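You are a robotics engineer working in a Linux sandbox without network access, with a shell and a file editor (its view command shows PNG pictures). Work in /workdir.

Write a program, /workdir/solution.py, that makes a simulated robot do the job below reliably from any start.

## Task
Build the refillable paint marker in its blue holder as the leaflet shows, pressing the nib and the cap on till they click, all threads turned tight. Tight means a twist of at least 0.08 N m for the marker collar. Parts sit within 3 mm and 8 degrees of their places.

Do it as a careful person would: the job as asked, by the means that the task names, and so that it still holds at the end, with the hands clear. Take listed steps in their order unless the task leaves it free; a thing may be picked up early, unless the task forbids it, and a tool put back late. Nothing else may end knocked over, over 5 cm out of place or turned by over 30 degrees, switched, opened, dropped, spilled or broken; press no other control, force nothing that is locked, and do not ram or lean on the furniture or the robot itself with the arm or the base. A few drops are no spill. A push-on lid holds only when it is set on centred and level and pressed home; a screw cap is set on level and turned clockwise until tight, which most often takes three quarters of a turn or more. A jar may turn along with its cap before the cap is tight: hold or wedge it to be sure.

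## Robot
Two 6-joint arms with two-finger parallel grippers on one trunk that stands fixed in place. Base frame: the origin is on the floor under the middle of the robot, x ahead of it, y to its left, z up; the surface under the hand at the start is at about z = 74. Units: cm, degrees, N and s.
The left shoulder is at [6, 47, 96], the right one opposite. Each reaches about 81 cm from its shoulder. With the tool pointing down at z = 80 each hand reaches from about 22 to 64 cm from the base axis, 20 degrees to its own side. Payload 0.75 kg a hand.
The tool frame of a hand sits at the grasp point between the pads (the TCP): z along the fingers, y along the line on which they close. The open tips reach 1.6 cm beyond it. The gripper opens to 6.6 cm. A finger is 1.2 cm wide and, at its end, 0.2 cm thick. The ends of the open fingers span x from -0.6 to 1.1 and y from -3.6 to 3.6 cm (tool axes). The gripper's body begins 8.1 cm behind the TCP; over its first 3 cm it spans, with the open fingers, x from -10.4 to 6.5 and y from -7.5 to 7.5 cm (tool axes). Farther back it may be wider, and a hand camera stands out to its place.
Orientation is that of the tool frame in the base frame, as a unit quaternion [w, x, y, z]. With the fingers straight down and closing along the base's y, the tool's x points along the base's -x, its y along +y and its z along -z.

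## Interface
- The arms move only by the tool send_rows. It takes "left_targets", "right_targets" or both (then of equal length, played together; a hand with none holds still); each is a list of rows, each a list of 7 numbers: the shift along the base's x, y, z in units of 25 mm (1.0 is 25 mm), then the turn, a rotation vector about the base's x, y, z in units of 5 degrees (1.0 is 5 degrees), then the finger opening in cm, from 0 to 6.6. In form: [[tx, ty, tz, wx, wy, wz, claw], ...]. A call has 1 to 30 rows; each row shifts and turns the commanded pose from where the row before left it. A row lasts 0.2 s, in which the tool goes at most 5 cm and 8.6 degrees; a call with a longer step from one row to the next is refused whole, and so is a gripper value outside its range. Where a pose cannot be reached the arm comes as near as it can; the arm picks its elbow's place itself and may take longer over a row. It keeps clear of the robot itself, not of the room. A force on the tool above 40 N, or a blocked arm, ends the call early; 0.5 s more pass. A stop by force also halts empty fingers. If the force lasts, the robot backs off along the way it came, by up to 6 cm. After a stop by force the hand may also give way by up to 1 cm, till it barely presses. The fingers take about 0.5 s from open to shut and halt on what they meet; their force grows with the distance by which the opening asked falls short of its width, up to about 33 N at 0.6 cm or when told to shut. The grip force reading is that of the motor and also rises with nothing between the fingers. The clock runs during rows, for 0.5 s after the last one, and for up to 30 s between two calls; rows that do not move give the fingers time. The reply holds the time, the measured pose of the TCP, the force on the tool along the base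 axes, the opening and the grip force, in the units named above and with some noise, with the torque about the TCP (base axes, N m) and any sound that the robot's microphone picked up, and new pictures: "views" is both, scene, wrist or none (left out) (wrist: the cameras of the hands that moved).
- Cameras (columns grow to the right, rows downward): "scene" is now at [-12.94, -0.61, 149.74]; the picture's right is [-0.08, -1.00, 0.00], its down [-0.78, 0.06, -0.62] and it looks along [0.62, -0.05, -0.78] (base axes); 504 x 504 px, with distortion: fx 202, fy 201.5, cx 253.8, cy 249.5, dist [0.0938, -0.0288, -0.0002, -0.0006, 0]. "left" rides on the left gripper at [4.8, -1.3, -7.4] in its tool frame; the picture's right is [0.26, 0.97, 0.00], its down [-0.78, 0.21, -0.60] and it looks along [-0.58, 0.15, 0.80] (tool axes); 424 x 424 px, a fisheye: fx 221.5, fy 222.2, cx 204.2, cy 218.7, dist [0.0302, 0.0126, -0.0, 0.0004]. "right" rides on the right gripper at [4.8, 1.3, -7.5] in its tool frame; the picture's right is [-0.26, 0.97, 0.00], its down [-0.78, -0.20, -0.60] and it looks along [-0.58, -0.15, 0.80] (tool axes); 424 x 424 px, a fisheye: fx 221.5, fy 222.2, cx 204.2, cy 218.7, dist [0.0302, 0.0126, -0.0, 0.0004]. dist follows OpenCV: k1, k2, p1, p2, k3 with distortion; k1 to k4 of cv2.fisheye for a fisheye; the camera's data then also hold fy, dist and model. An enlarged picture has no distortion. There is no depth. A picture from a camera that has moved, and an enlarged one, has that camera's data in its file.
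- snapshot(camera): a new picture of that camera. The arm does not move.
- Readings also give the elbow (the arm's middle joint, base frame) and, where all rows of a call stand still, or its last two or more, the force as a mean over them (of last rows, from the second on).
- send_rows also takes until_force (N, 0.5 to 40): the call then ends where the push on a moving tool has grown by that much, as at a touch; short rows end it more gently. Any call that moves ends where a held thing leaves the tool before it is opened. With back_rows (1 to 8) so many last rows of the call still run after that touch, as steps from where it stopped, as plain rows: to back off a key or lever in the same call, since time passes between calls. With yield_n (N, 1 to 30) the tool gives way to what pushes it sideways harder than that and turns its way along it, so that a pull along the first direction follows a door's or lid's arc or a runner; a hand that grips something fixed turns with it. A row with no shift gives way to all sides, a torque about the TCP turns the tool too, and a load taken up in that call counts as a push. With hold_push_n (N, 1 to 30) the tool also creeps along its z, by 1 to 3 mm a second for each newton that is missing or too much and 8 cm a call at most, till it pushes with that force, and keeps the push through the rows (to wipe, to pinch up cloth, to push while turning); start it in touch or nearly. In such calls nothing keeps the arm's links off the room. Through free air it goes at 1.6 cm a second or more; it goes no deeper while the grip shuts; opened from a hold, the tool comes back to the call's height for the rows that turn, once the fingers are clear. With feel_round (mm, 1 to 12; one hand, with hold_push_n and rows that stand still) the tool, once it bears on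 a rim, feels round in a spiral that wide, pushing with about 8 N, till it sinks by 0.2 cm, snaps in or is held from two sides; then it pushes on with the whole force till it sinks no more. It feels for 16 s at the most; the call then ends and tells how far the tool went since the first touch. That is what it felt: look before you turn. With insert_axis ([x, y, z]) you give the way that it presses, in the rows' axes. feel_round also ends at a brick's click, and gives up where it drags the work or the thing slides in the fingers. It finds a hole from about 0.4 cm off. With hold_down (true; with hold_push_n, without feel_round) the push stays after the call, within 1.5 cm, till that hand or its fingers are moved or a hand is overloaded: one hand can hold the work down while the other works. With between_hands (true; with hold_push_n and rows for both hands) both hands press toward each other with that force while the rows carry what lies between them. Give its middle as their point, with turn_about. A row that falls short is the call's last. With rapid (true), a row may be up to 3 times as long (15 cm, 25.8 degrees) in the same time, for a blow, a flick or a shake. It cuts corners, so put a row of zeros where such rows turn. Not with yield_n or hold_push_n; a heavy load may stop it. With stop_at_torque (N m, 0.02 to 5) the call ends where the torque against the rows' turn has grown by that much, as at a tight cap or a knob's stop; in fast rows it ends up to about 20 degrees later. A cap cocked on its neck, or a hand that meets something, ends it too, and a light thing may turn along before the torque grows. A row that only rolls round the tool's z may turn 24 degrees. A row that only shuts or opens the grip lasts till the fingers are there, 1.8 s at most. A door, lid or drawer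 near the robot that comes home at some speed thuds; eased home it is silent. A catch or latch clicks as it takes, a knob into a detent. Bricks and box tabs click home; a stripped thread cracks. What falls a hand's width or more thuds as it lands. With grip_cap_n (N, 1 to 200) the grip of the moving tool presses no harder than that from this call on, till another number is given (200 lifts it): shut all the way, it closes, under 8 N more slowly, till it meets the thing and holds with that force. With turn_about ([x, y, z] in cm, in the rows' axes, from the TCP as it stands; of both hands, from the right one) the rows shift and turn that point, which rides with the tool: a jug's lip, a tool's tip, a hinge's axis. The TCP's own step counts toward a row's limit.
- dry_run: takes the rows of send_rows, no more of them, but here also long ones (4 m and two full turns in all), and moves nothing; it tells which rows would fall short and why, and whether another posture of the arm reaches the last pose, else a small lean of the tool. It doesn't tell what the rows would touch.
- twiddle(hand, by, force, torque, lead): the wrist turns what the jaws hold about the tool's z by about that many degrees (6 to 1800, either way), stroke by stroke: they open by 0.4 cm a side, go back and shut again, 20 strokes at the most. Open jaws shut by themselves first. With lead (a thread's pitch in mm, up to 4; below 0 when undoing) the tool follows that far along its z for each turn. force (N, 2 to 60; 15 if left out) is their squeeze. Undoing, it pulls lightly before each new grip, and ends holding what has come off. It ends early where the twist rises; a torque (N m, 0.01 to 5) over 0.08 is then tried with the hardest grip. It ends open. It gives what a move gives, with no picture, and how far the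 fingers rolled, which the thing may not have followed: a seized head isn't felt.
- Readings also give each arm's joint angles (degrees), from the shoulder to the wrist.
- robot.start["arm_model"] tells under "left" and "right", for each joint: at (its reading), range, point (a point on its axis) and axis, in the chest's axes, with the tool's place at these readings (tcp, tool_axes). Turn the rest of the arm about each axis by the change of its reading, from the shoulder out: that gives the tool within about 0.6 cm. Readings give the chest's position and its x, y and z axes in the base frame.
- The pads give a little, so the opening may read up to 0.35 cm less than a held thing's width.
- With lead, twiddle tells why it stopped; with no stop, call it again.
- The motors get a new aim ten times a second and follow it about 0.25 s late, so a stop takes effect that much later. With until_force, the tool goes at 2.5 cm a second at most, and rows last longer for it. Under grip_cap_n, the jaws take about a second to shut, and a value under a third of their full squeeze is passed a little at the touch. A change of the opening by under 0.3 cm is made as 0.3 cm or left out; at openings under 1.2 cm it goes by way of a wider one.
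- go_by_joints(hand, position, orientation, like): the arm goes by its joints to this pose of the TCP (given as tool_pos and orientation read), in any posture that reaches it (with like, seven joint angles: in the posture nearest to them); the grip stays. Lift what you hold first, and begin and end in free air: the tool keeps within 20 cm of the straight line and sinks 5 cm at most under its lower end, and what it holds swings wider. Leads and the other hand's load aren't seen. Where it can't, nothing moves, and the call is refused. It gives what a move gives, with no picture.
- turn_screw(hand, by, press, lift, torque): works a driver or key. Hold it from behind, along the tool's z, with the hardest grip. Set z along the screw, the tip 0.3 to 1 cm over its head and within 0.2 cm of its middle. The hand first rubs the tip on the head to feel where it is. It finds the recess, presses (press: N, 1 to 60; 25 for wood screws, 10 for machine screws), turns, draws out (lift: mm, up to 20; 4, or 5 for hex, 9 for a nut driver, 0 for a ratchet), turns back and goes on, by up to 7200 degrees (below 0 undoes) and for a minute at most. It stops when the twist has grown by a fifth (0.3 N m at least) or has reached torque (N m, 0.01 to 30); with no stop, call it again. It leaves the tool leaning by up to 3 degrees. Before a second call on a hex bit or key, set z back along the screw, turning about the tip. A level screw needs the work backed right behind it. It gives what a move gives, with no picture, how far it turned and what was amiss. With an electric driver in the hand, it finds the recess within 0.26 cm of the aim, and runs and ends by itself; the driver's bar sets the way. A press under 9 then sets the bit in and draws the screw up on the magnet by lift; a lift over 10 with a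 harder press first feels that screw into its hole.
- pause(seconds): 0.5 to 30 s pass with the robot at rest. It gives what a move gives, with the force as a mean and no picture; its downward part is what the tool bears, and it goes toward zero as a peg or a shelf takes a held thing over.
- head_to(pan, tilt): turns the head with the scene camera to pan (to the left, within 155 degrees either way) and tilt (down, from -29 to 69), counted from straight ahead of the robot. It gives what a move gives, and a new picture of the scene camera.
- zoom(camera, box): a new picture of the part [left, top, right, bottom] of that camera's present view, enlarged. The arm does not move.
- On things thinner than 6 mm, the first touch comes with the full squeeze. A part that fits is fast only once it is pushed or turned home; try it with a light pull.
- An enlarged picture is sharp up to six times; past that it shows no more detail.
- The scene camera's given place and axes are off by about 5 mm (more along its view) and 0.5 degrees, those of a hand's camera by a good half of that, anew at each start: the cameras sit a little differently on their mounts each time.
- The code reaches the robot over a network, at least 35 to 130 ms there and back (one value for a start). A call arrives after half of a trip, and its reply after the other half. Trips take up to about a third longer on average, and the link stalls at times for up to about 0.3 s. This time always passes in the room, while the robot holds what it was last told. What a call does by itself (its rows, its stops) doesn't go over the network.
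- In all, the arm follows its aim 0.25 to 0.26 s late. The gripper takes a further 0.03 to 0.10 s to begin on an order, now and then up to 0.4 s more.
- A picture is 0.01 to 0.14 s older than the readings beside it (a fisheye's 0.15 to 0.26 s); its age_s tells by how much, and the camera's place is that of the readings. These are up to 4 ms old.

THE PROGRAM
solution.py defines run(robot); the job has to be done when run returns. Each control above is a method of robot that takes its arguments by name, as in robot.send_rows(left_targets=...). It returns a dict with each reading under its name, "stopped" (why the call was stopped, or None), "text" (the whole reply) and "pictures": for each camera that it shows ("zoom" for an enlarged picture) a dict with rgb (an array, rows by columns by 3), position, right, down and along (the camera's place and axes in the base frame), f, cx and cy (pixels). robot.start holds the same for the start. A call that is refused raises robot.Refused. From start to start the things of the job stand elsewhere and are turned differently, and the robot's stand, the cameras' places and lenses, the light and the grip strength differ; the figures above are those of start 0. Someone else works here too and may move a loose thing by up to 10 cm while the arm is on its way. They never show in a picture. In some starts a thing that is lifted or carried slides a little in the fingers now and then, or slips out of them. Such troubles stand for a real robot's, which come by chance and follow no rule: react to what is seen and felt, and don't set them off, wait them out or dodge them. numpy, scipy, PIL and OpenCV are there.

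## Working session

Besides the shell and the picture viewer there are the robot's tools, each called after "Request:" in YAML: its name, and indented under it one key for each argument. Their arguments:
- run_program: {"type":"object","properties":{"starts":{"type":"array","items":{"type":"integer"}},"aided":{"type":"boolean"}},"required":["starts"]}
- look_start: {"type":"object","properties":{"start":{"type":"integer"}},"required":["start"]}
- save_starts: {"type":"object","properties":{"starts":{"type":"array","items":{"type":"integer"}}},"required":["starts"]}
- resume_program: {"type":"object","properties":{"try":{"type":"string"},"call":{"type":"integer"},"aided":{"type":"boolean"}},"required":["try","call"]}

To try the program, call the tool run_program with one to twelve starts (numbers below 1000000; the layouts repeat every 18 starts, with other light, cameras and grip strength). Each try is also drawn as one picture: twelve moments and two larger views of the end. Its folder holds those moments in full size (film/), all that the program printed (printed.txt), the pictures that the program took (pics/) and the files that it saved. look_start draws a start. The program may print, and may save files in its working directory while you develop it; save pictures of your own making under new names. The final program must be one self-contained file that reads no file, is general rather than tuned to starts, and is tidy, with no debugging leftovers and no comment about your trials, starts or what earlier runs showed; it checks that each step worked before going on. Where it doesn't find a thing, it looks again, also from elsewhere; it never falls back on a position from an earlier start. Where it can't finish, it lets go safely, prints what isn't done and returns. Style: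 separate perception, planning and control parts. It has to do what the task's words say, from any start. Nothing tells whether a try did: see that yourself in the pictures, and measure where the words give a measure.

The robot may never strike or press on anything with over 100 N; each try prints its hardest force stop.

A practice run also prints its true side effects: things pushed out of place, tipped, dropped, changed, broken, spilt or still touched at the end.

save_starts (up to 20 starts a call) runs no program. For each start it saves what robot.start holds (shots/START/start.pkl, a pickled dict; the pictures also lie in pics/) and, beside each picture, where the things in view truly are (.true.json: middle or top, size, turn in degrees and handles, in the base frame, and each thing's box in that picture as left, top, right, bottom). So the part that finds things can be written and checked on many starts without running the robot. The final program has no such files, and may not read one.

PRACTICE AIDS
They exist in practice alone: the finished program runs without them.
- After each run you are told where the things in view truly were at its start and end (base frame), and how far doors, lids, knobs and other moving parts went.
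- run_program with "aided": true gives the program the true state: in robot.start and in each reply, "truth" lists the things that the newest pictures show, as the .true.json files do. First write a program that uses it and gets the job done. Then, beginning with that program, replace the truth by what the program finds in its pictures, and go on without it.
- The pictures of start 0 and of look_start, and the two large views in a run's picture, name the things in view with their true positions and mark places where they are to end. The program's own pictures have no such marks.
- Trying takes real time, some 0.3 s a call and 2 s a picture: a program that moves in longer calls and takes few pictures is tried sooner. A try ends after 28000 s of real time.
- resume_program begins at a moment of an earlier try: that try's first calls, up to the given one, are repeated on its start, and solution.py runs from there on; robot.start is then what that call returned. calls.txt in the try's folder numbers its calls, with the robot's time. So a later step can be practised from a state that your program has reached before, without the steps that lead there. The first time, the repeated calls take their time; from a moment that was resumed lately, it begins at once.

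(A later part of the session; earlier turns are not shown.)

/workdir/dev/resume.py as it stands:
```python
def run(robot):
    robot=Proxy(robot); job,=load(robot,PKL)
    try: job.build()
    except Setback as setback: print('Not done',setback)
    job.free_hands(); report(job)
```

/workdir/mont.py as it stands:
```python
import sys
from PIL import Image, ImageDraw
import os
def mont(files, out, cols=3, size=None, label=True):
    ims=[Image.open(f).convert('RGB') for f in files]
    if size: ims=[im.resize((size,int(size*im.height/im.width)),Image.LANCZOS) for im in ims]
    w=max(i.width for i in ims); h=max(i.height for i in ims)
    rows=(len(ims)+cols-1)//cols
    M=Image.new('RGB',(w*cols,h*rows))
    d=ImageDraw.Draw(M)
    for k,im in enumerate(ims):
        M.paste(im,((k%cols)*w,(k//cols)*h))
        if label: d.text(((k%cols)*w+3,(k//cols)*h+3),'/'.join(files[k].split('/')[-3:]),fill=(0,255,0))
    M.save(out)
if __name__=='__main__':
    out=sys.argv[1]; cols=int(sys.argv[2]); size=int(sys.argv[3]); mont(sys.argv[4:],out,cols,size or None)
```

```bash
cd /workdir && cat src/50_job.py
```

```text
# ======================================================================
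# The job
# ======================================================================

TABLE_HEIGHT = 74.0
SEARCH_ORDER = [CAP, BARREL, RING, VALVE, COLLAR, NIB, BALL]


class Bench:
    """Both arms and what they know of the table: moving about in it and looking."""

    def __init__(self, robot):
        self.robot = robot
        self.arms = {side: Arm(robot, side) for side in ('left', 'right')}
        self.scene = self.lens = self.wood = self.correction = None

    @property
    def linkages(self):
        return {side: arm.links for side, arm in self.arms.items()}

    @property
    def surcharges(self):
        return {side: 0.5 * arm.parked + 0.7 * (arm.wood is None) for side, arm in self.arms.items()}

    def go(self, arm, tool, opening=None):
        """Rises clear of the things, crosses over and comes straight down to a pose."""
        heights, load, arm.parked = HeightMap(self.scene), arm.load_points(), False
        rise = 1.5 - heights.headroom(arm.pose, max(arm.width, opening or 0), load)
        if rise > 0.4:
            arm.slide(shifted(arm.pose, UP * rise), 0.7, free=False)
        arm.opening = opening or arm.opening
        above = max(1.5 - heights.headroom(tool, max(arm.width, arm.opening), load), 0)
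        arm.follow(transit(arm.links, heights, arm.joints, arm.links.joints(shifted(tool, UP * above)),
                           max(arm.width, arm.opening), load), rest=2)
        arm.take_bearings()
        if above > 0.3:
            arm.slide(tool, 0.7, rest=2)

    def park(self, arm):
        tool = pose_of([25, np.sign(arm.links.shoulder[1]) * 45, 105], rot_y(175))
        if self.scene is None:
            arm.follow([arm.links.joints(tool)])
        elif not arm.parked:
            self.go(arm, tool)
        arm.parked = True

    def use(self, side):
        """An arm, ready for work: the other one is out of its way, and it knows how its readings err."""
        for other in set(self.arms) - {side}:
            self.park(self.arms[other])
        arm, seen = self.arms[side], 0
        for swing, back in ((0, 0), (40, 0), (-40, 0), (0, 8), (30, 12), (-30, 12)) if arm.wood is None else ():
            toward = heading(azimuth(arm.links.shoulder - self.scene.holder[:3, 3]))
            tools = (plan_view(arm.links, HeightMap(self.scene), arm.mount, self.scene.holder[:3, 3] + toward * (back + more), swing)[0]
                     for more in (0, 6, 12, 18))
            self.go(arm, next(tool for tool in tools if tool is not None), WIDE_OPEN)
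            view, located = self.locate(arm, lost=seen == 0)
            seen += located
            if seen == 3:
                arm.wood = wood_colour(view, self.scene.board)
                break
        if arm.wood is None:
            raise Setback(f'the {side} camera does not find the board')
        return arm

    def locate(self, arm, lost=False):
        """Takes a wide picture and learns from it where the hand truly is."""
        view = arm.look()
        fit = locate_hand(view, arm.pose, self.scene, arm.hiders() + self.scene.loose_bodies(), lost)
        log('loc', arm.side, fit.match, twist_between(arm.pose, fit.pose), fit.doubt)  # dev
        if fit.match > 0.5:
            arm.links.learn(arm.joints, fit.pose, fit.doubt)
        view.pose = arm.pose @ arm.mount
        if fit.match < 0.6: draw(view, [self.scene.fixtures()], 'loc', arm.hiders())  # dev
        return view, fit.match > 0.5

    def tiles(self, board):
        """Enlarged pictures of the board and of the table on both sides of it."""
        half = self.lens.focal[0] * 0.21
        middles = np.clip(self.lens.project(apply(board, [[0, y, 0] for y in (0, 26, -26)])), half, self.lens.size - half)
        return [View(self.robot.zoom(camera='scene', box=np.r_[middle - half, middle + half].tolist())['pictures']['zoom'],
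                     self.lens.pose) for middle in middles]

    def find_board(self):
        """Sets up the scene from the head's camera, which is turned if it doesn't show the board well."""
        for pan in (None, 0, 20, -20):
            reply = self.robot.snapshot(camera='scene') if pan is None else self.robot.head_to(pan=pan, tilt=52)
            self.lens = View(reply['pictures']['scene'])
            rough = rough_holder(self.lens, TABLE_HEIGHT)
            tiles = self.tiles(rough)
            fit, correction = fit_board([self.lens] + tiles, rough)
            log('board', fit.match, fit.pose[:3, 3])  # dev
            if fit.match > 0.35:
                for view in [self.lens] + tiles:
                    view.pose = correction @ view.pose
                self.wood = wood_colour(self.lens, fit.pose)
                self.scene = Scene(fit.pose, fit.pose, find_leaflet(self.lens, fit.pose))
                self.scene.loose[BALL] = fit.pose @ raised(STANDS[-1][1], PEDESTAL_SEAT)
                return tiles
        raise Setback('the holder is not in sight')

    def survey(self):
        """Parks the arms and looks where the holder and the loose parts are. Hidden ones keep their last places."""
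        for arm in self.arms.values():
            self.park(arm)
        tiles = self.find_board() if self.scene is None else self.tiles(self.scene.board)
        scene = self.scene
        scene.holder = follow_holder(tiles[0], scene)
        self.note_parts([Search(tile, self.wood, scene) for tile in tiles], SEARCH_ORDER)
        draw(tiles[0], [scene.fixtures(), scene.loose_bodies()], 'survey')  # dev

    def note_parts(self, searches, parts):
        for part in parts:
            if part not in self.scene.fitted:
                fit = find_part(part, searches, self.scene.loose.get(part))
                log('  found', part.name, fit.match, None if fit.pose is None else (part.middle(fit.pose), fit.pose[:3, 2]))  # dev
                if fit.pose is not None:
                    self.scene.loose[part] = right_way_up(part, fit.pose)

    def search_closely(self):
        """Looks over the table with the hands' cameras till no part is missing."""
        for x, y in ((3, 9), (3, -9), (-13, 9), (-13, -9), (3, 27), (3, -27), (-13, 27), (-13, -27)):
            missing = [part for part in SEARCH_ORDER if part not in self.scene.loose and part not in self.scene.fitted]
            if not missing:
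                return
            target = apply(self.scene.board, [x, y, 0])
            with suppress(Setback):
                arm = self.view_from_above(target)
                views = [self.locate(arm)[0], arm.look_at(target[None], 12.0)]
                self.note_parts([Search(view, arm.wood, self.scene, arm.hiders()) for view in views], missing)

    def view_from_above(self, target):
        """Brings the arm that suits best to where its camera sees round a point; gives that arm."""
        def planned(arm):
            return plan_view(arm.links, HeightMap(self.scene), arm.mount, target)

        arm = self.use(min(self.arms, key=lambda side: planned(self.arms[side])[1] + self.surcharges[side]))
        tool = planned(arm)[0]
        if tool is None:
            raise Setback('no hand gets a view there')
        self.go(arm, tool, WIDE_OPEN)
        return arm

    def look_at_marker(self, arm, but=None):
        """A close view of the marker's top and of what the hand holds over it, and the marker's pose in it."""
        scene = self.scene
        points = apply(scene.holder, grid_points((-1.9, 1.9, 2), (-1.9, 1.9, 2), (scene.top - 4.5, scene.top, 2)))
        view = arm.look_at(np.r_[points, apply(arm.pose, arm.load_points())], 0.3)
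        hiders = arm.hiders() + (placed(but.solids, raised(scene.holder, scene.fitted[but])) if but else [])
        fit = sight_marker(view, scene, hiders, but)
        log('marker', fit.match, twist_between(raised(scene.holder, scene.top), raised(fit.pose, scene.top)), fit.doubt)  # dev
        if fit.match < 0.3:
            draw(view, [carried(scene.marker(but), fit.pose)], 'nomarker', hiders)  # dev
            raise Setback('the marker is not where it was')
        return view, fit.pose

    def check_load(self, arm, view, hiders=()):
        """Sees how the load now sits in the fingers."""
        part = arm.load
        dump('held ' + part.name, view, arm.pose, part, arm.hold, arm.width, list(hiders))  # dev
        fit = sight_held(view, arm.pose, part, arm.hold, arm.hiders(with_load=False) + list(hiders))
        log('held', part.name, fit.match, arm.width, twist_between(arm.hold, inverse(arm.pose) @ fit.pose), fit.doubt)  # dev
        if not arm.holding:
            raise Setback(f'the {part.name} has slipped out')
        if fit.match > 0.3:
            arm.hold = inverse(arm.pose) @ fit.pose
        return fit.match > 0.3

    def check_fitted(self, arm, part):
        """Sees how high a part sits in the marker; gives its pose."""
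        view, marker = self.look_at_marker(arm, part)
        if part is not COLLAR or part.rest == self.scene.fitted[part]: dump('fitted ' + part.name, view, self.scene, marker, part, arm.pose, arm.width)  # dev
        fit = sight_fitted(view, self.scene, marker, part, arm.hiders())
        foot = apply(inverse(marker), fit.pose[:3, 3])
        log('fitted', part.name, fit.match, foot, angle_between(fit.pose[:3, 2], UP), 'truth', truth(self, part))  # dev
        draw(view, [placed(part.solids, fit.pose), carried(self.scene.marker(part), marker)], 'fitted ' + part.name, arm.hiders())  # dev
        if fit.match < 0.3:
            del self.scene.fitted[part]
            raise Setback(f'the {part.name} is not on the marker')
        self.scene.fitted[part] = foot[2]
        return marker, fit.pose


class Job(Bench):
    """The steps of the leaflet."""
    ROUNDS = 6
    TWIST = 0.13
    AIMING_OFF = 0.08 * np.array([(0, 0), (0, 0), (1, 0), (-1, 0), (0, 1), (0, -1), (2, 0), (-2, 0), (0, 0)])

    def __init__(self, robot):
        super().__init__(robot)
        self.done = []

    def build(self):
        for part in PARTS[len(self.done):]:
            for attempt in range(self.ROUNDS):
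                try:
                    self.add(part)
                    break
                except Setback as setback:
                    log('SETBACK', part.name, setback)  # dev
                    self.free_hands()
                    if attempt == self.ROUNDS - 1:
                        raise
            self.done.append(part)
            log('DONE', part.name, self.robot.n); save(self.robot, part.name.split()[-1], self)  # dev

    def add(self, part):
        """Gets a part onto the marker, unless it is there already, and makes it fast."""
        if self.scene is None or part not in self.scene.fitted:
            self.survey()
            if part not in self.scene.loose or part is BARREL:
                self.search_closely()
            if part in self.scene.loose:
                arm = self.fetch(part)
                self.insert(arm, part)
            else:
                arm = self.view_from_above(apply(self.scene.holder, UP * self.scene.top))
                self.scene.fitted[part] = part.rest
            if part is BALL:
                self.check_ball(arm)
                return
            self.check_fitted(arm, part)
        if part is COLLAR:
            self.screw(part)
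        elif part in (NIB, CAP) or self.scene.fitted[part] > part.seat + 0.2:
            self.press(part)
        self.scene.fitted[part] = part.seat

    def free_hands(self):
        """Puts down what is held, opens the fingers and parks the arms."""
        for arm in self.arms.values():
            for _ in range(3):
                try:
                    if arm.holding:
                        self.set_down(arm)
                    arm.load = None
                    if not arm.parked:
                        arm.grip(min(max(arm.opening, arm.width + 0.9), WIDE_OPEN))
                    self.park(arm)
                    break
                except Setback as setback:
                    log('SETBACK freeing', setback)  # dev
                    continue

    # ---- getting a part into the hand

    def fetch(self, part):
        """Gives an arm that holds the part in a way that suits the marker."""
        for _ in range(7):
            if part not in self.scene.loose:
                raise Setback(f'the {part.name} is not in sight')
            leg = plan_leg(self.scene, self.linkages, part, self.surcharges)
            if leg is None:
                del self.scene.loose[part]
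                raise Setback(f'the {part.name} is out of reach')
            log('LEG', part.name, leg.side, leg.cost, 'lean', angle_between(-leg.tool[:3, 2], self.scene.loose[part][:3, 2]), None if leg.goal is None else (leg.goal[:3, 3], leg.goal[:3, 2]))  # dev
            arm = self.use(leg.side)
            tool = self.approach(arm, part, leg.tool)
            if tool is not None:
                self.close_on(arm, part, self.scene.loose[part], tool, part.squeeze)
                pose = self.scene.loose.pop(part)
                arm.load, arm.hold = part, centred(part, inverse(arm.pose) @ pose)
                if leg.goal is None:
                    return arm
                self.set_down(arm, leg.goal)
        raise Setback(f'the {part.name} could not be taken')

    def approach(self, arm, part, tool):
        """Looks closely at a loose part from above the planned grasp. Gives that grasp corrected, if it still suits."""
        scene, pose = self.scene, self.scene.loose[part]
        above = apply(pose, part.hull)[:, 2].max() - apply(tool, [PAD_X, 0, FINGERTIP])[2] + 3
        opening = opening_for(part) + 1.2
        above += max(1.2 - HeightMap(scene).headroom(shifted(tool, UP * above), opening), 0)
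        self.go(arm, shifted(tool, UP * above), opening)
        wide, _ = self.locate(arm)
        view = arm.look_at(apply(pose, part.hull), 1.0)
        dump('loose ' + part.name, view, arm.wood, scene, part, arm.pose, arm.width)  # dev
        fit = sight_loose(view, arm.wood, scene, part, arm.hiders())
        log('loose', part.name, fit.match, part.middle(fit.pose) - part.middle(pose), fit.pose[:3, 2], 'above floor', apply(fit.pose, part.hull)[:, 2].min() - scene.floor(part.middle(fit.pose)))  # dev
        draw(view, [placed(part.solids, fit.pose)], 'loose ' + part.name, arm.hiders())  # dev
        if fit.match < 0.42:
            del scene.loose[part]
            self.note_parts([Search(wide, arm.wood, scene, arm.hiders())], [part])
            return None
        scene.loose[part] = found = right_way_up(part, fit.pose)
        about = apply(pose, UP * part.grips[0][0])
        tool = shifted(turned(tool, aligning(pose[:3, 2], found[:3, 2]), about), apply(found, UP * part.grips[0][0]) - about)
        suits = angle_between(pose[:3, 2], found[:3, 2]) < 15 and np.isfinite(
            hand_cost(arm.links, HeightMap(scene, part), shifted(tool[None], UP * 0.15), opening_for(part), 3.0)[0])
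        return tool if suits else None

    def close_on(self, arm, part, pose, tool, squeeze):
        """Lowers the open fingers round a part and shuts them."""
        above = apply(pose, part.hull)[:, 2].max() - apply(tool, [PAD_X, 0, FINGERTIP])[2] + 0.6
        arm.opening, tip = opening_for(part), np.array([PAD_X, 0, FINGERTIP])
        if arm.pose[2, 3] > tool[2, 3] + above:
            arm.slide(shifted(tool, UP * (above + 0.2)), 0.7)
            arm.settle(shifted(tool, UP * above), 0.15, 0.4, tip, 3)
            arm.slide(tool, 0.4)
        for higher in (0, 0.15, 0.3):
            arm.settle(shifted(tool, UP * higher), 0.1, 0.08, tip, 4)
            log('  at grasp', twist_between(tool, arm.pose))  # dev
            arm.grip(0, squeeze)
            log('  width', arm.width, arm.reply[arm.side + '_gripper_force'])  # dev
            excess = arm.width - part.width
            if -0.55 < excess < 0.2:
                return
            arm.grip(opening_for(part))
            if excess < 0:
                break
        raise Setback(f'the fingers missed the {part.name}')

    def set_down(self, arm, goal=None):
        """Puts the load down on the board."""
        part = arm.load
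        for height in (3.0, 1.2):
            goal = plan_setting_down(self.scene, arm.links, part, arm.hold, goal)
            if goal is None:
                raise Setback(f'there is no room for the {part.name}')
            self.go(arm, shifted(goal, UP * height) @ inverse(arm.hold))
            if height == 3.0:
                self.locate(arm)
                view = arm.look_at(apply(arm.pose, arm.load_points()), 0.8)
                self.check_load(arm, view)
                draw(view, [placed(part.solids, arm.pose @ arm.hold)], 'setdown ' + part.name, arm.hiders(False))  # dev
        tool, middle = goal @ inverse(arm.hold), part.middle(arm.hold)
        arm.settle(shifted(tool, UP * 0.5), 0.3, 0.15, middle, 3)
        arm.slide(shifted(tool, -UP * 0.1), 0.15, free=False)
        self.scene.loose[part], arm.load = arm.pose @ arm.hold, None
        log('  set down', twist_between(goal, arm.pose @ arm.hold), arm.reply[arm.side + '_wrist_force'])  # dev
        arm.grip(opening_for(part))

    # ---- setting a part into the marker

    def insert(self, arm, part):
        """Sets the load into the marker, lets go and rises to where the camera sees it."""
        scene = self.scene
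        for hand in self.arms.values():
            hand.clicked = False
        turn = plan_seating(scene, arm.links, part, arm.hold)
        if turn is None:
            raise Setback(f'the hold on the {part.name} does not suit the marker')

        def tool_at(marker, height):
            return marker @ pose_of(UP * height, rot_z(turn)) @ inverse(arm.hold)

        self.go(arm, tool_at(scene.holder, scene.top + 1.6))
        self.locate(arm)
        for aside in self.AIMING_OFF:
            view, marker = self.look_at_marker(arm)
            before = arm.hold
            seen = self.check_load(arm, view)
            draw(view, [placed(part.solids, arm.pose @ arm.hold), carried(scene.marker(), marker)], 'hover ' + part.name, arm.hiders(False))  # dev
            if not seen:
                raise Setback(f'the {part.name} sits askew in the fingers')
            steady = angle_between(before[:3, 2], arm.hold[:3, 2]) < 8 or part is BALL
            aimed = shifted(marker, rot_z(azimuth(arm.pose[:3, 0])) @ np.r_[aside, 0])
            if steady and self.enter(arm, part, aimed, tool_at):
                scene.fitted[part], arm.load = part.rest, None
                arm.grip(part.width + 0.8)
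                self.withdraw(arm)
                return
            arm.slide(shifted(arm.pose, UP * (apply(marker, UP * (scene.top + 1.2)) - (arm.pose @ arm.hold)[:3, 3])[2]), 0.4, free=False)
            arm.slide(tool_at(marker, scene.top + 1.2), 0.4, rest=2)
        raise Setback(f'the {part.name} does not go in')

    def enter(self, arm, part, marker, tool_at):
        """Lowers the load through the marker's mouths; tells whether it is in far enough to be let go."""
        foot, low = arm.hold[:3, 3], release_height(part)

        def place():
            return apply(inverse(marker), (arm.pose @ arm.hold)[:3, 3])

        arm.settle(tool_at(marker, self.scene.top + 0.5), 0.15, 0.2, foot, 3)
        if part is BALL:
            arm.settle(tool_at(marker, low), 0.1, 0.1, foot)
            log('  ball at', place())  # dev
            return np.hypot(*place()[:2]) < 0.25 and arm.holding
        for mouth in part.mouths:
            arm.settle(tool_at(marker, mouth + 0.45), 0.2, 0.15, foot, 3)
            arm.line_up(foot, apply(marker, UP * mouth), 0.05)
            before = place()  # dev
            arm.dip(foot, apply(marker, UP * (mouth - 0.5))[2])
            log('  enter', before, '->', place(), 'IN' if place()[2] < mouth - 0.18 else 'RIM', arm.reply[arm.side + '_wrist_force'])  # dev
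            if place()[2] > mouth - 0.18:
                return False
        guided = shifted(marker, marker[:3, :2] @ np.clip(place()[:2], -0.12, 0.12))
        stalls = 0
        while place()[2] > low + 0.12 and stalls < 2:
            before = place()[2]
            arm.slide(tool_at(guided, max(before - 0.6, low) - 0.15 * stalls), 0.15, free=False)
            log('  down', place(), arm.reply[arm.side + '_wrist_force'])  # dev
            stalls += place()[2] > before - 0.1
        view = arm.look_at(apply(arm.pose, arm.load_points()), 0.5)
        self.check_load(arm, view, carried(self.scene.marker(), marker))
        log('  down seen', place())  # dev
        draw(view, [placed(part.solids, arm.pose @ arm.hold), carried(self.scene.marker(), marker)], 'down ' + part.name, arm.hiders(False))  # dev
        return place()[2] < (part.rest + part.mouths[-1]) / 2 + 0.15

    def withdraw(self, arm):
        """Raises the open fingers to just over the marker."""
        tip = apply(arm.pose, [PAD_X, 0, FINGERTIP])
        arm.slide(shifted(arm.pose, UP * (apply(self.scene.holder, UP * (self.scene.top + 1.8)) - tip)[2]), 0.5, free=False, rest=2)

    def check_ball(self, arm):
        """Looks down the barrel for the ball."""
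        mouth = apply(self.scene.holder, UP * self.scene.top)
        for height in (12, 9, 16):
            tool = plan_bore_view(arm.links, HeightMap(self.scene), arm.mount, mouth + UP * height)
            if tool is not None:
                self.go(arm, tool, WIDE_OPEN)
                arm.settle(tool, 0.15, 0.5, arm.mount[:3, 3], 3)
                view = arm.look_at(mouth[None], 1.2)
                dump('bore', view, self.scene.holder, arm.wood); draw(view, [], 'bore', gamma=0.4)  # dev
                log('ball truth', truth(self, BALL))  # dev
                if ball_in_bore(view, arm.wood, mouth):
                    return
        del self.scene.fitted[BALL]
        raise Setback('the ball is not in the barrel')

    # ---- making a part fast

    def come_over(self, part, sweeps=(0,)):
        """Brings an arm over a part on the marker. Gives the arm, its grasp and the angle that it can turn it by."""
        scene = self.scene
        plan = plan_clasp(scene, self.linkages, part, self.surcharges, sweeps)
        if plan is None:
            raise Setback(f'the {part.name} on the marker is out of reach')
        arm, tool = self.use(plan[0]), shifted(plan[1], scene.holder[:3, 3])
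        self.go(arm, shifted(tool, UP * (scene.top + 1.8 + scene.holder[2, 3] - apply(tool, [PAD_X, 0, FINGERTIP])[2])),
                opening_for(part))
        self.locate(arm)
        log('CLASP', part.name, plan[0], angle_between(-plan[1][:3, 2], UP), plan[2])  # dev
        return arm, plan[1], plan[2]

    def press(self, part):
        """Presses a part home; the nib and the cap have to click."""
        arm, grasp, _ = self.come_over(part)
        snaps = part in (NIB, CAP)
        for _ in range(5):
            _, pose = self.check_fitted(arm, part)
            over = self.scene.fitted[part] - part.seat
            if over < 0.35 and (not snaps or any(hand.clicked for hand in self.arms.values())):
                return
            self.close_on(arm, part, pose, shifted(grasp, pose[:3, 3]), 200 if snaps else part.squeeze)
            arm.press(apply(inverse(grasp), UP * part.grips[0][0]), 30 if snaps else 8, max(over, 0) + 0.4)
            arm.grip(opening_for(part))
            self.withdraw(arm)
        raise Setback(f'the {part.name} does not go home')

    def screw(self, part):
        """Turns the collar, stroke by stroke, till it is down and has twice withstood more than the twist that is asked.

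        The squeeze is such that the fingers would slip before the loose holder turns along."""
        arm, grasp, sweep = self.come_over(part, (4, 6, 9, 12))
        stops = beyond = 0
        for _ in range(int(2400 / sweep)):
            _, pose = self.check_fitted(arm, part)
            down = self.scene.fitted[part] < part.seat + 0.2
            if stops >= 2:
                self.withdraw(arm)
                if down:
                    return
                break
            centre, tool = pose[:3, 3], shifted(grasp, pose[:3, 3])
            self.close_on(arm, part, pose, tool, 20 if beyond < 400 else 200)
            met = arm.wind(shifted(tool, -UP * 0.03), centre, sweep, THREAD_PITCH * sweep / 360 * (not down), self.TWIST)
            stops, beyond = stops + 1 if met else 0, beyond + sweep * down
            arm.grip(opening_for(part))
            angle = wrapped(-twist_between(tool, arm.pose)[5] - sweep / 2) + sweep / 2
            log('  stroke', met, angle)  # dev
            arm.follow([arm.links.joints(turned(tool, rot_z(-a), centre))
                        for a in np.linspace(angle, 0, int(abs(angle) / 7) + 2)[1:]], rest=2)
        raise Setback(f'the {part.name} does not get tight')


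def run(robot):
    robot = Proxy(robot)  # dev
    job = Job(robot)
    try:
        job.build()
    except Setback as setback:
        print(f"Not done: {', '.join(part.name for part in PARTS if part not in job.done)} ({setback}).")
    job.free_hands()
    report(job)  # dev
```

```bash
cd /workdir && cat dev/overlay.py dev/off.py brief.sh res.sh; ls runs | tail -30; sed -n 1,90p runs/026_start11/log.txt | cut -c1-230
```

```text
import pickle, os, time
np.set_printoptions(precision=2,suppress=True,linewidth=220)
LOG=open('log.txt','a')
def log(*a): print(*[round(float(x),2) if isinstance(x,(float,np.floating)) else x for x in a],file=LOG,flush=True)
def tool_rot(yaw,tilt=0): return rot_z(yaw)@rot_y(180-tilt)
class Proxy:
    def __init__(s,robot,n=0): s.r=robot; s.n=n; s.start=robot.start; s.Refused=robot.Refused; s.truth={}; s.take(robot.start)
    def take(s,r):
        for t in r.get('truth') or []: s.truth[t['name']]=t
    def __getattr__(s,k):
        if k in('r','__getstate__','__setstate__'): raise AttributeError(k)
        f=getattr(s.r,k)
        def g(**kw):
            s.n+=1; r=f(**kw); s.take(r)
            odd={a:b for a,b in r.items() if a not in s.start and a not in('truth','pictures') and 'mean' not in a and 'allow' not in a and a!='taken' and 'times;' not in a}
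            if r.get('stopped') or odd or 'reach' in r['text']: log('  #',s.n,k,r.get('stopped'),'|',r['text'][:r['text'].find('clock')][:200].replace('\n',' '),str(odd)[:200])
            return r
        return g
    def T(s,name): return [t for n,t in s.truth.items() if name.split()[-1] in n][0]
DN=[0]
def draw(view,bodies,tag,hiders=(),size=636,gamma=.75):
    sc=size/view.size; im=cv2.resize((255*(view.rgb/255.)**gamma).astype(np.uint8),(size,size),interpolation=cv2.INTER_CUBIC)
    for k,b in enumerate(bodies):
        if not len(b): continue
        other=[x for j,o in enumerate(bodies) if j!=k for x in o]
        for u in view.project(visible_edges(b,view,list(hiders)+other,gap=6)[0]):
            cv2.circle(im,tuple(np.round(((u+.5)*sc-.5)*16).astype(int)),13,[(0,255,0),(0,255,255),(255,0,0)][k%3],-1,cv2.LINE_AA,4)
    if tag is None: return im
    DN[0]+=1; cv2.putText(im,f'{DN[0]} {tag}',(4,18),0,.6,(255,255,0),2)
    cv2.imwrite(f'd{DN[0]:03d}_{tag.replace(" ","_")}.jpg',im[...,::-1],[1,92])

import sys,types
def _mod():
    m=types.ModuleType(__name__); m.__dict__.update(globals()); sys.modules[__name__]=m
def save(robot,tag,*state):
    _mod()
    class P(pickle.Pickler):
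        def persistent_id(s,o): return 'robot' if isinstance(o,Proxy) else o.name if isinstance(o,Part) else None
    with open(f'{tag}.pkl','wb') as f: P(f).dump((robot.n,state))
    log('saved',tag,robot.n)
def load(robot,fn):
    _mod()
    class U(pickle.Unpickler):
        def persistent_load(s,k): return robot if k=='robot' else [p for p in PARTS if p.name==k][0]
    robot.n,state=U(open(fn,'rb')).load(); return state

def truth(job,part):
    try: t=job.robot.T(part.name); return (t['centre'],t['yaw'],t['tilt'])
    except Exception: return None
T0=time.time()
def report(job): log('END',[p.name for p in job.done],job.robot.n,round(time.time()-T0)); print('done',len(job.done),'calls',job.robot.n,'real',round(time.time()-T0),'setbacks',open('log.txt').read().count('SETBACK'),'rims',open('log.txt').read().count('RIM'))

def dump(tag,view,*more):
    _mod(); v=dict(view.__dict__); v.pop('slopes')
    class P(pickle.Pickler):
        def persistent_id(s,o): return o.name if isinstance(o,Part) else None
    with open(f'v{DN[0]+1:03d}_{tag.replace(" ","_")}.pkl','wb') as f: P(f).dump((v,more))
import os; os.chdir('/workdir/tmp')
exec(open('/workdir/dev/prod.py').read()); exec(open('/workdir/dev/overlay.py').read())
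import json,glob
def loadpic(fn):
    fn=fn.replace('.png','').replace('.json','')
    d=json.load(open(fn+'.json')); d['rgb']=cv2.imread(fn+'.png')[...,::-1].copy(); return d
def montage(ims,cols=3,fn='/workdir/tmp/m.png'):
    h=max(i.shape[0] for i in ims); w=max(i.shape[1] for i in ims)
    M=np.zeros((h*((len(ims)+cols-1)//cols),w*cols,3),np.uint8)
    for k,i in enumerate(ims): M[k//cols*h:k//cols*h+i.shape[0],k%cols*w:k%cols*w+i.shape[1]]=i
    cv2.imwrite(fn,M[...,::-1])
def true_pose(t,part):
    c=np.array(t['centre']); return c,t['tilt'],t['yaw']
def dataset():
    for fn in sorted(glob.glob('/workdir/runs/00[89]_start*/rec.pkl'),key=lambda f:int(f.split('start')[1].split('/')[0])):
        R=pickle.load(open(fn,'rb')); n=int(fn.split('start')[1].split('/')[0])
        yield n,{t['name'].split()[-1]:t for t in R[0][1]['truth']},[View(R[1][1]['pictures']['scene'])]+[View(r['pictures']['zoom']) for t,r in R[2:]]
def undump(fn):
    class U(pickle.Unpickler):
        def persistent_load(s,k): return [p for p in PARTS if p.name==k][0]
        def find_class(s,m,n): return globals()[n] if n in('Scene','Solid','Block','Fit') else super().find_class(m,n)
    v,more=U(open(fn,'rb')).load(); view=View.__new__(View); view.__dict__.update(v)
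    smooth=cv2.GaussianBlur(view.rgb.astype(np.float32),(0,0),1.0); view.slopes=[cv2.Sobel(smooth,cv2.CV_32F,1-k,k,scale=0.125) for k in (0,1)]
    return (view,*more)
#!/bin/bash
# brief.sh rundir : the main events
for d in "$@"; do echo "== $d"; grep -E "^LEG|SETBACK|enter|^held|down seen|^CLASP|  #|stroke True|set down|^END|^board|ball at|^fitted (barrel|valve|foam|nib|cap)|^loose" $d/log.txt | grep -v "torque grew" | sed -E 's/ \[[^]]*\]$//; s/  +/ /g; s/array//g' | cut -c1-130; done
#!/bin/bash
# usage: res.sh runs/020_start7 barrel [script]
cd /workdir; echo "PKL='/workdir/$1/$2.pkl'" > tmp/pkl.py; python3 build.py tmp/pkl.py ${3:-dev/resume.py}; grep "saved $2" $1/log.txt
009_start13
009_start14
009_start15
009_start16
009_start17
009_start9
010_start7
011_start7
012_start7
013_start7
014_start7
015_start7
016_start7
017_start7
018_start7
019_start3
020_start7
021_start7
022_start7
023_start0
023_start2
023_start3
024_start7
025_start7
026_start1
026_start11
026_start4
026_start6
026_start8
026_start9
board 0.71 [40.49  7.37 74.33]
holder 0.87 [-0.01  0.01 -0.    0.   -0.    0.64]
  found cap 0.46 (array([ 38.7 , -19.02,  74.64]), array([-0.02, -1.  ,  0.01]))
  found barrel 0.38 (array([53.66, -5.06, 74.54]), array([ 0.8 , -0.6 ,  0.01]))
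  found foam ring 0.44 (array([ 32.37, -17.31,  73.58]), array([-0.,  0.,  1.]))
  found valve 0.58 (array([38.93, 27.95, 76.33]), array([-0.01, -0.  ,  1.  ]))
  found collar 0.54 (array([32.87, -5.69, 76.58]), array([-0.,  0.,  1.]))
  found nib 0.41 (array([49.96, 12.85, 74.78]), array([ 0., -0.,  1.]))
  found ball 0.6 (array([28.44, 21.33, 75.93]), array([0., 0., 1.]))
LEG barrel right 15.1 lean 90.0 (array([42.07, -2.33, 75.74]), array([ 0.5 , -0.87,  0.  ]))
loc right 0.94 [ 0.94  0.28 -0.76 -3.44 -4.82  7.92] [0.06 0.05 0.05 0.16 0.18 0.13]
loc right 0.88 [ 0.07  0.05  0.04 -0.13 -0.01  0.34] [0.07 0.05 0.07 0.14 0.2  0.12]
loc right 0.85 [ 0.08 -0.   -0.03  0.06  0.02  0.09] [0.07 0.06 0.04 0.13 0.23 0.13]
loc right 0.5 [ 0.18  0.07 -0.09  0.1  -0.11  0.15] [0.14 0.34 0.41 0.92 0.96 0.25]
  ways [(0.85, 0.69), (0.26, 0.23)]
  gap -0.05 [0.01 0.01 0.04 0.48 0.51 0.16]
loose barrel 0.69 [-0.18 -0.19  0.02] [ 0.8  -0.6  -0.02] above floor -0.03
  at grasp [ 0.14  0.06  0.1   0.06 -0.1  -0.06]
  width 2.57 21.8
loc right 0.84 [ 0.06  0.12  0.21  1.08 -0.06  0.34] [0.05 0.07 0.08 0.38 0.43 0.29]
held barrel 0.75 2.57 [ 0.03 -0.11  0.01  0.75  0.3  -0.76] [0.01 0.01 0.03 0.42 0.52 0.19]
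  set down [-0.01  0.04  0.13  0.29 -0.06  0.27] [-0.4, -1.8, 4.0]
LEG barrel right 2.71 lean 50.0 None
loc right 0.88 [ 0.1   0.07 -0.19 -0.01  0.22  0.49] [0.03 0.05 0.05 0.18 0.12 0.09]
  ways [(0.7, 0.56), (0.5, 0.44)]
  gap -0.27 [0.01 0.01 0.04 1.15 1.7  0.19]
loose barrel 0.56 [-0.37 -0.28 -0.21] [ 0.51 -0.86  0.01] above floor -0.14
  at grasp [ 0.02  0.02  0.04 -0.04  0.02 -0.16]
  width 2.65 22.2
loc right 0.85 [ 0.1   0.05 -0.02  0.2   0.04 -0.18] [0.03 0.04 0.04 0.11 0.12 0.13]
marker 0.73 [-0.02 -0.1   0.08 -0.03 -0.02 -0.11] [0.02 0.02 0.03 0.28 0.27 1.16]
held barrel 0.61 2.65 [ 0.03 -0.01  0.11 -1.19  0.39 -0.63] [0.03 0.06 0.02 0.82 0.38 3.24]
  enter [0.15 0.12 4.39] -> [0.14 0.15 3.83] RIM [-5.0, -4.8, 7.6]
marker 0.71 [-0.   -0.09  0.1  -0.07 -0.06  0.04] [0.02 0.03 0.03 0.29 0.27 1.19]
held barrel 0.62 2.65 [ 0.05  0.01 -0.05 -1.08  0.63 -0.57] [0.02 0.06 0.02 0.97 0.37 3.32]
  enter [0.1  0.14 4.35] -> [0.1  0.14 3.79] RIM [-2.2, -3.4, 6.5]
marker 0.71 [-0.03 -0.06  0.07 -0.   -0.03 -0.05] [0.02 0.03 0.03 0.28 0.27 1.19]
held barrel 0.59 2.65 [-0.    0.   -0.   -0.37  0.05 -0.23] [0.02 0.06 0.02 0.87 0.35 2.6 ]
  enter [0.09 0.08 4.19] -> [0.03 0.07 3.85] RIM [-1.0, -1.4, 4.2]
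marker 0.75 [-0.   -0.06  0.11 -0.01 -0.08 -0.09] [0.02 0.03 0.03 0.29 0.27 1.1 ]
held barrel 0.63 2.65 [ 0.02 -0.   -0.02 -0.44  0.35 -0.4 ] [0.02 0.06 0.02 0.89 0.34 2.82]
  enter [0.07 0.08 4.25] -> [0.03 0.05 3.8 ] RIM [-0.5, -1.1, 4.5]
marker 0.75 [-0.   -0.05  0.09 -0.04 -0.07  0.01] [0.02 0.03 0.03 0.28 0.27 1.15]
held barrel 0.62 2.62 [ 0.03  0.01 -0.03 -0.3   0.23 -0.14] [0.02 0.06 0.02 0.8  0.35 2.55]
  enter [0.04 0.02 4.16] -> [0.01 0.03 3.8 ] RIM [-5.1, -5.3, 5.4]
marker 0.71 [-0.03 -0.06  0.08 -0.08 -0.06  0.04] [0.02 0.03 0.03 0.28 0.27 1.1 ]
held barrel 0.57 2.62 [ 0.03 -0.   -0.05 -0.28  0.47 -0.21] [0.03 0.06 0.02 0.96 0.39 2.86]
  enter [0.08 0.13 4.37] -> [0.06 0.15 3.83] RIM [-4.2, -5.3, 5.5]
marker 0.77 [ 0.   -0.07  0.1  -0.07 -0.09 -0.06] [0.02 0.03 0.03 0.28 0.27 1.05]
held barrel 0.65 2.62 [ 0.03 -0.   -0.05 -0.28  0.64 -0.29] [0.02 0.06 0.02 0.94 0.35 2.83]
  enter [0.09 0.1  4.3 ] -> [0.01 0.07 3.83] RIM [-1.6, -1.8, 4.4]
marker 0.7 [-0.01 -0.06  0.08 -0.05 -0.07 -0.11] [0.02 0.03 0.03 0.28 0.26 1.08]
held barrel 0.63 2.62 [ 0.01 -0.01 -0.01 -0.64  0.07 -0.61] [0.02 0.06 0.02 0.95 0.38 2.72]
  enter [0.05 0.02 4.09] -> [-0.01  0.04  3.86] RIM [-1.5, -2.3, 4.5]
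marker 0.77 [-0.01 -0.05  0.07 -0.04 -0.09 -0.07] [0.02 0.02 0.03 0.27 0.26 1.02]
held barrel 0.59 2.62 [-0.   -0.    0.   -0.32 -0.01 -0.32] [0.02 0.06 0.02 0.98 0.39 2.76]
  enter [0.09 0.07 4.26] -> [ 0.03 -0.02  3.85] RIM [-4.9, -5.1, 4.9]
SETBACK barrel the barrel does not go in
loc right 0.9 [ 0.12 -0.11  0.06  0.23  0.31  0.12] [0.09 0.07 0.05 0.24 0.14 0.3 ]
held barrel 0.6 2.62 [ 0.02 -0.04 -0.02 -2.27  0.05 -2.37] [0.01 0.03 0.01 0.46 0.2  1.54]
  set down [ 0.06  0.2   0.19  0.56 -0.27 -0.05] [-1.4, -2.0, 1.1]
holder 0.89 [-0.    0.01 -0.    0.   -0.    0.44]
  found cap 0.48 (array([ 38.7 , -19.03,  74.64]), array([-0.02, -1.  ,  0.01]))
  found barrel 0.44 (array([32.45, 15.55, 79.47]), array([-0.01,  0.  ,  1.  ]))
  found foam ring 0.43 (array([ 32.38, -17.31,  73.58]), array([-0.,  0.,  1.]))
  found valve 0.63 (array([38.91, 27.95, 76.33]), array([-0.01, -0.  ,  1.  ]))
  found collar 0.56 (array([32.87, -5.69, 76.58]), array([-0.,  0.,  1.]))
  found nib 0.43 (array([49.94, 12.83, 74.78]), array([0.01, 0.  , 1.  ]))
  found ball 0.56 (array([28.44, 21.33, 75.93]), array([0., 0., 1.]))
LEG barrel right 1.07 lean 30.07 None
loc right 0.87 [ 0.07  0.04 -0.    0.13  0.08  0.05] [0.05 0.06 0.03 0.19 0.15 0.16]
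  ways [(0.75, 0.73), (0.75, 0.73), (0.62, 0.6)]
  gap 0.04 [0.01 0.02 0.04 0.13 0.1  0.47]
loose barrel 0.73 [ 0.13 -0.03 -0.16] [-0.  0.  1.] above floor 0.02
  at grasp [ 0.04 -0.06 -0.02 -0.   -0.2   0.09]
  width 2.59 22.0
loc right 0.8 [-0.01 -0.02 -0.02 -0.02 -0.15  0.13] [0.05 0.03 0.04 0.13 0.21 0.17]
marker 0.77 [-0.04  0.01  0.08  0.07 -0.13 -0.14] [0.01 0.01 0.02 0.21 0.2  0.72]
held barrel 0.77 2.59 [-0.01  0.12 -0.08 -1.55  0.31 -0.3 ] [0.03 0.02 0.02 0.25 0.3  0.75]
  enter [0.08 0.28 4.88] -> [0.01 0.19 3.84] RIM [0.8, 0.0, 4.5]
marker 0.77 [-0.04  0.01  0.09  0.06 -0.17  0.02] [0.01 0.01 0.02 0.21 0.21 0.73]
held barrel 0.74 2.57 [ 0.04 -0.01 -0.03  0.03  0.7  -0.18] [0.02 0.02 0.02 0.21 0.28 0.7 ]
  enter [0.09 0.17 4.42] -> [0.13 0.12 3.82] RIM [-3.3, -4.8, 2.9]
marker 0.79 [-0.03  0.02  0.1   0.04 -0.16 -0.08] [0.01 0.01 0.02 0.22 0.21 0.77]
held barrel 0.75 2.57 [ 0.   -0.01 -0.   -0.    0.03 -0.09] [0.03 0.02 0.02 0.2  0.27 0.73]
  enter [0.05 0.14 4.41] -> [0.01 0.04 3.55] IN [-0.9, -1.1, 1.3]
  down [0.01 0.05 2.89] [0.1, -1.4, 1.4]
  down [ 0.03 -0.02  2.27] [-0.6, -2.2, 2.2]
  down [0.04 0.02 1.74] [-2.3, -4.3, 1.6]
held barrel 0.64 2.57 [-0.08 -0.03  0.08  0.2  -1.06 -0.15] [0.01 0.01 0.01 0.16 0.17 1.48]
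```

```bash
cd /workdir && ls runs/026_start11 | head -60; cd runs/026_start11; python3 ../../mont.py /workdir/tmp/m.png 3 636 $(ls d*hover_barrel* | sed -n '1p;5p;9p;10p;11p;12p')
```

```text
ball.pkl
barrel.pkl
calls.txt
cap.pkl
collar.pkl
d001_survey.jpg
d002_loc.jpg
d003_loose_barrel.jpg
d004_setdown_barrel.jpg
d005_loose_barrel.jpg
d006_hover_barrel.jpg
d007_hover_barrel.jpg
d008_hover_barrel.jpg
d009_hover_barrel.jpg
d010_hover_barrel.jpg
d011_hover_barrel.jpg
d012_hover_barrel.jpg
d013_hover_barrel.jpg
d014_hover_barrel.jpg
d015_setdown_barrel.jpg
d016_survey.jpg
d017_loose_barrel.jpg
d018_hover_barrel.jpg
d019_hover_barrel.jpg
d020_hover_barrel.jpg
d021_down_barrel.jpg
d022_fitted_barrel.jpg
d023_survey.jpg
d024_loose_ball.jpg
d025_hover_ball.jpg
d026_bore.jpg
d027_bore.jpg
d028_survey.jpg
d029_loose_valve.jpg
d030_hover_valve.jpg
d031_down_valve.jpg
d032_fitted_valve.jpg
d033_survey.jpg
d034_loose_foam_ring.jpg
d035_hover_foam_ring.jpg
d036_down_foam_ring.jpg
d037_fitted_foam_ring.jpg
d038_survey.jpg
d039_loose_collar.jpg
d040_hover_collar.jpg
d041_down_collar.jpg
d042_fitted_collar.jpg
d043_fitted_collar.jpg
d044_fitted_collar.jpg
d045_fitted_collar.jpg
d046_fitted_collar.jpg
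d047_fitted_collar.jpg
d048_fitted_collar.jpg
d049_fitted_collar.jpg
d050_fitted_collar.jpg
d051_fitted_collar.jpg
d052_fitted_collar.jpg
d053_fitted_collar.jpg
d054_fitted_collar.jpg
d055_survey.jpg
```

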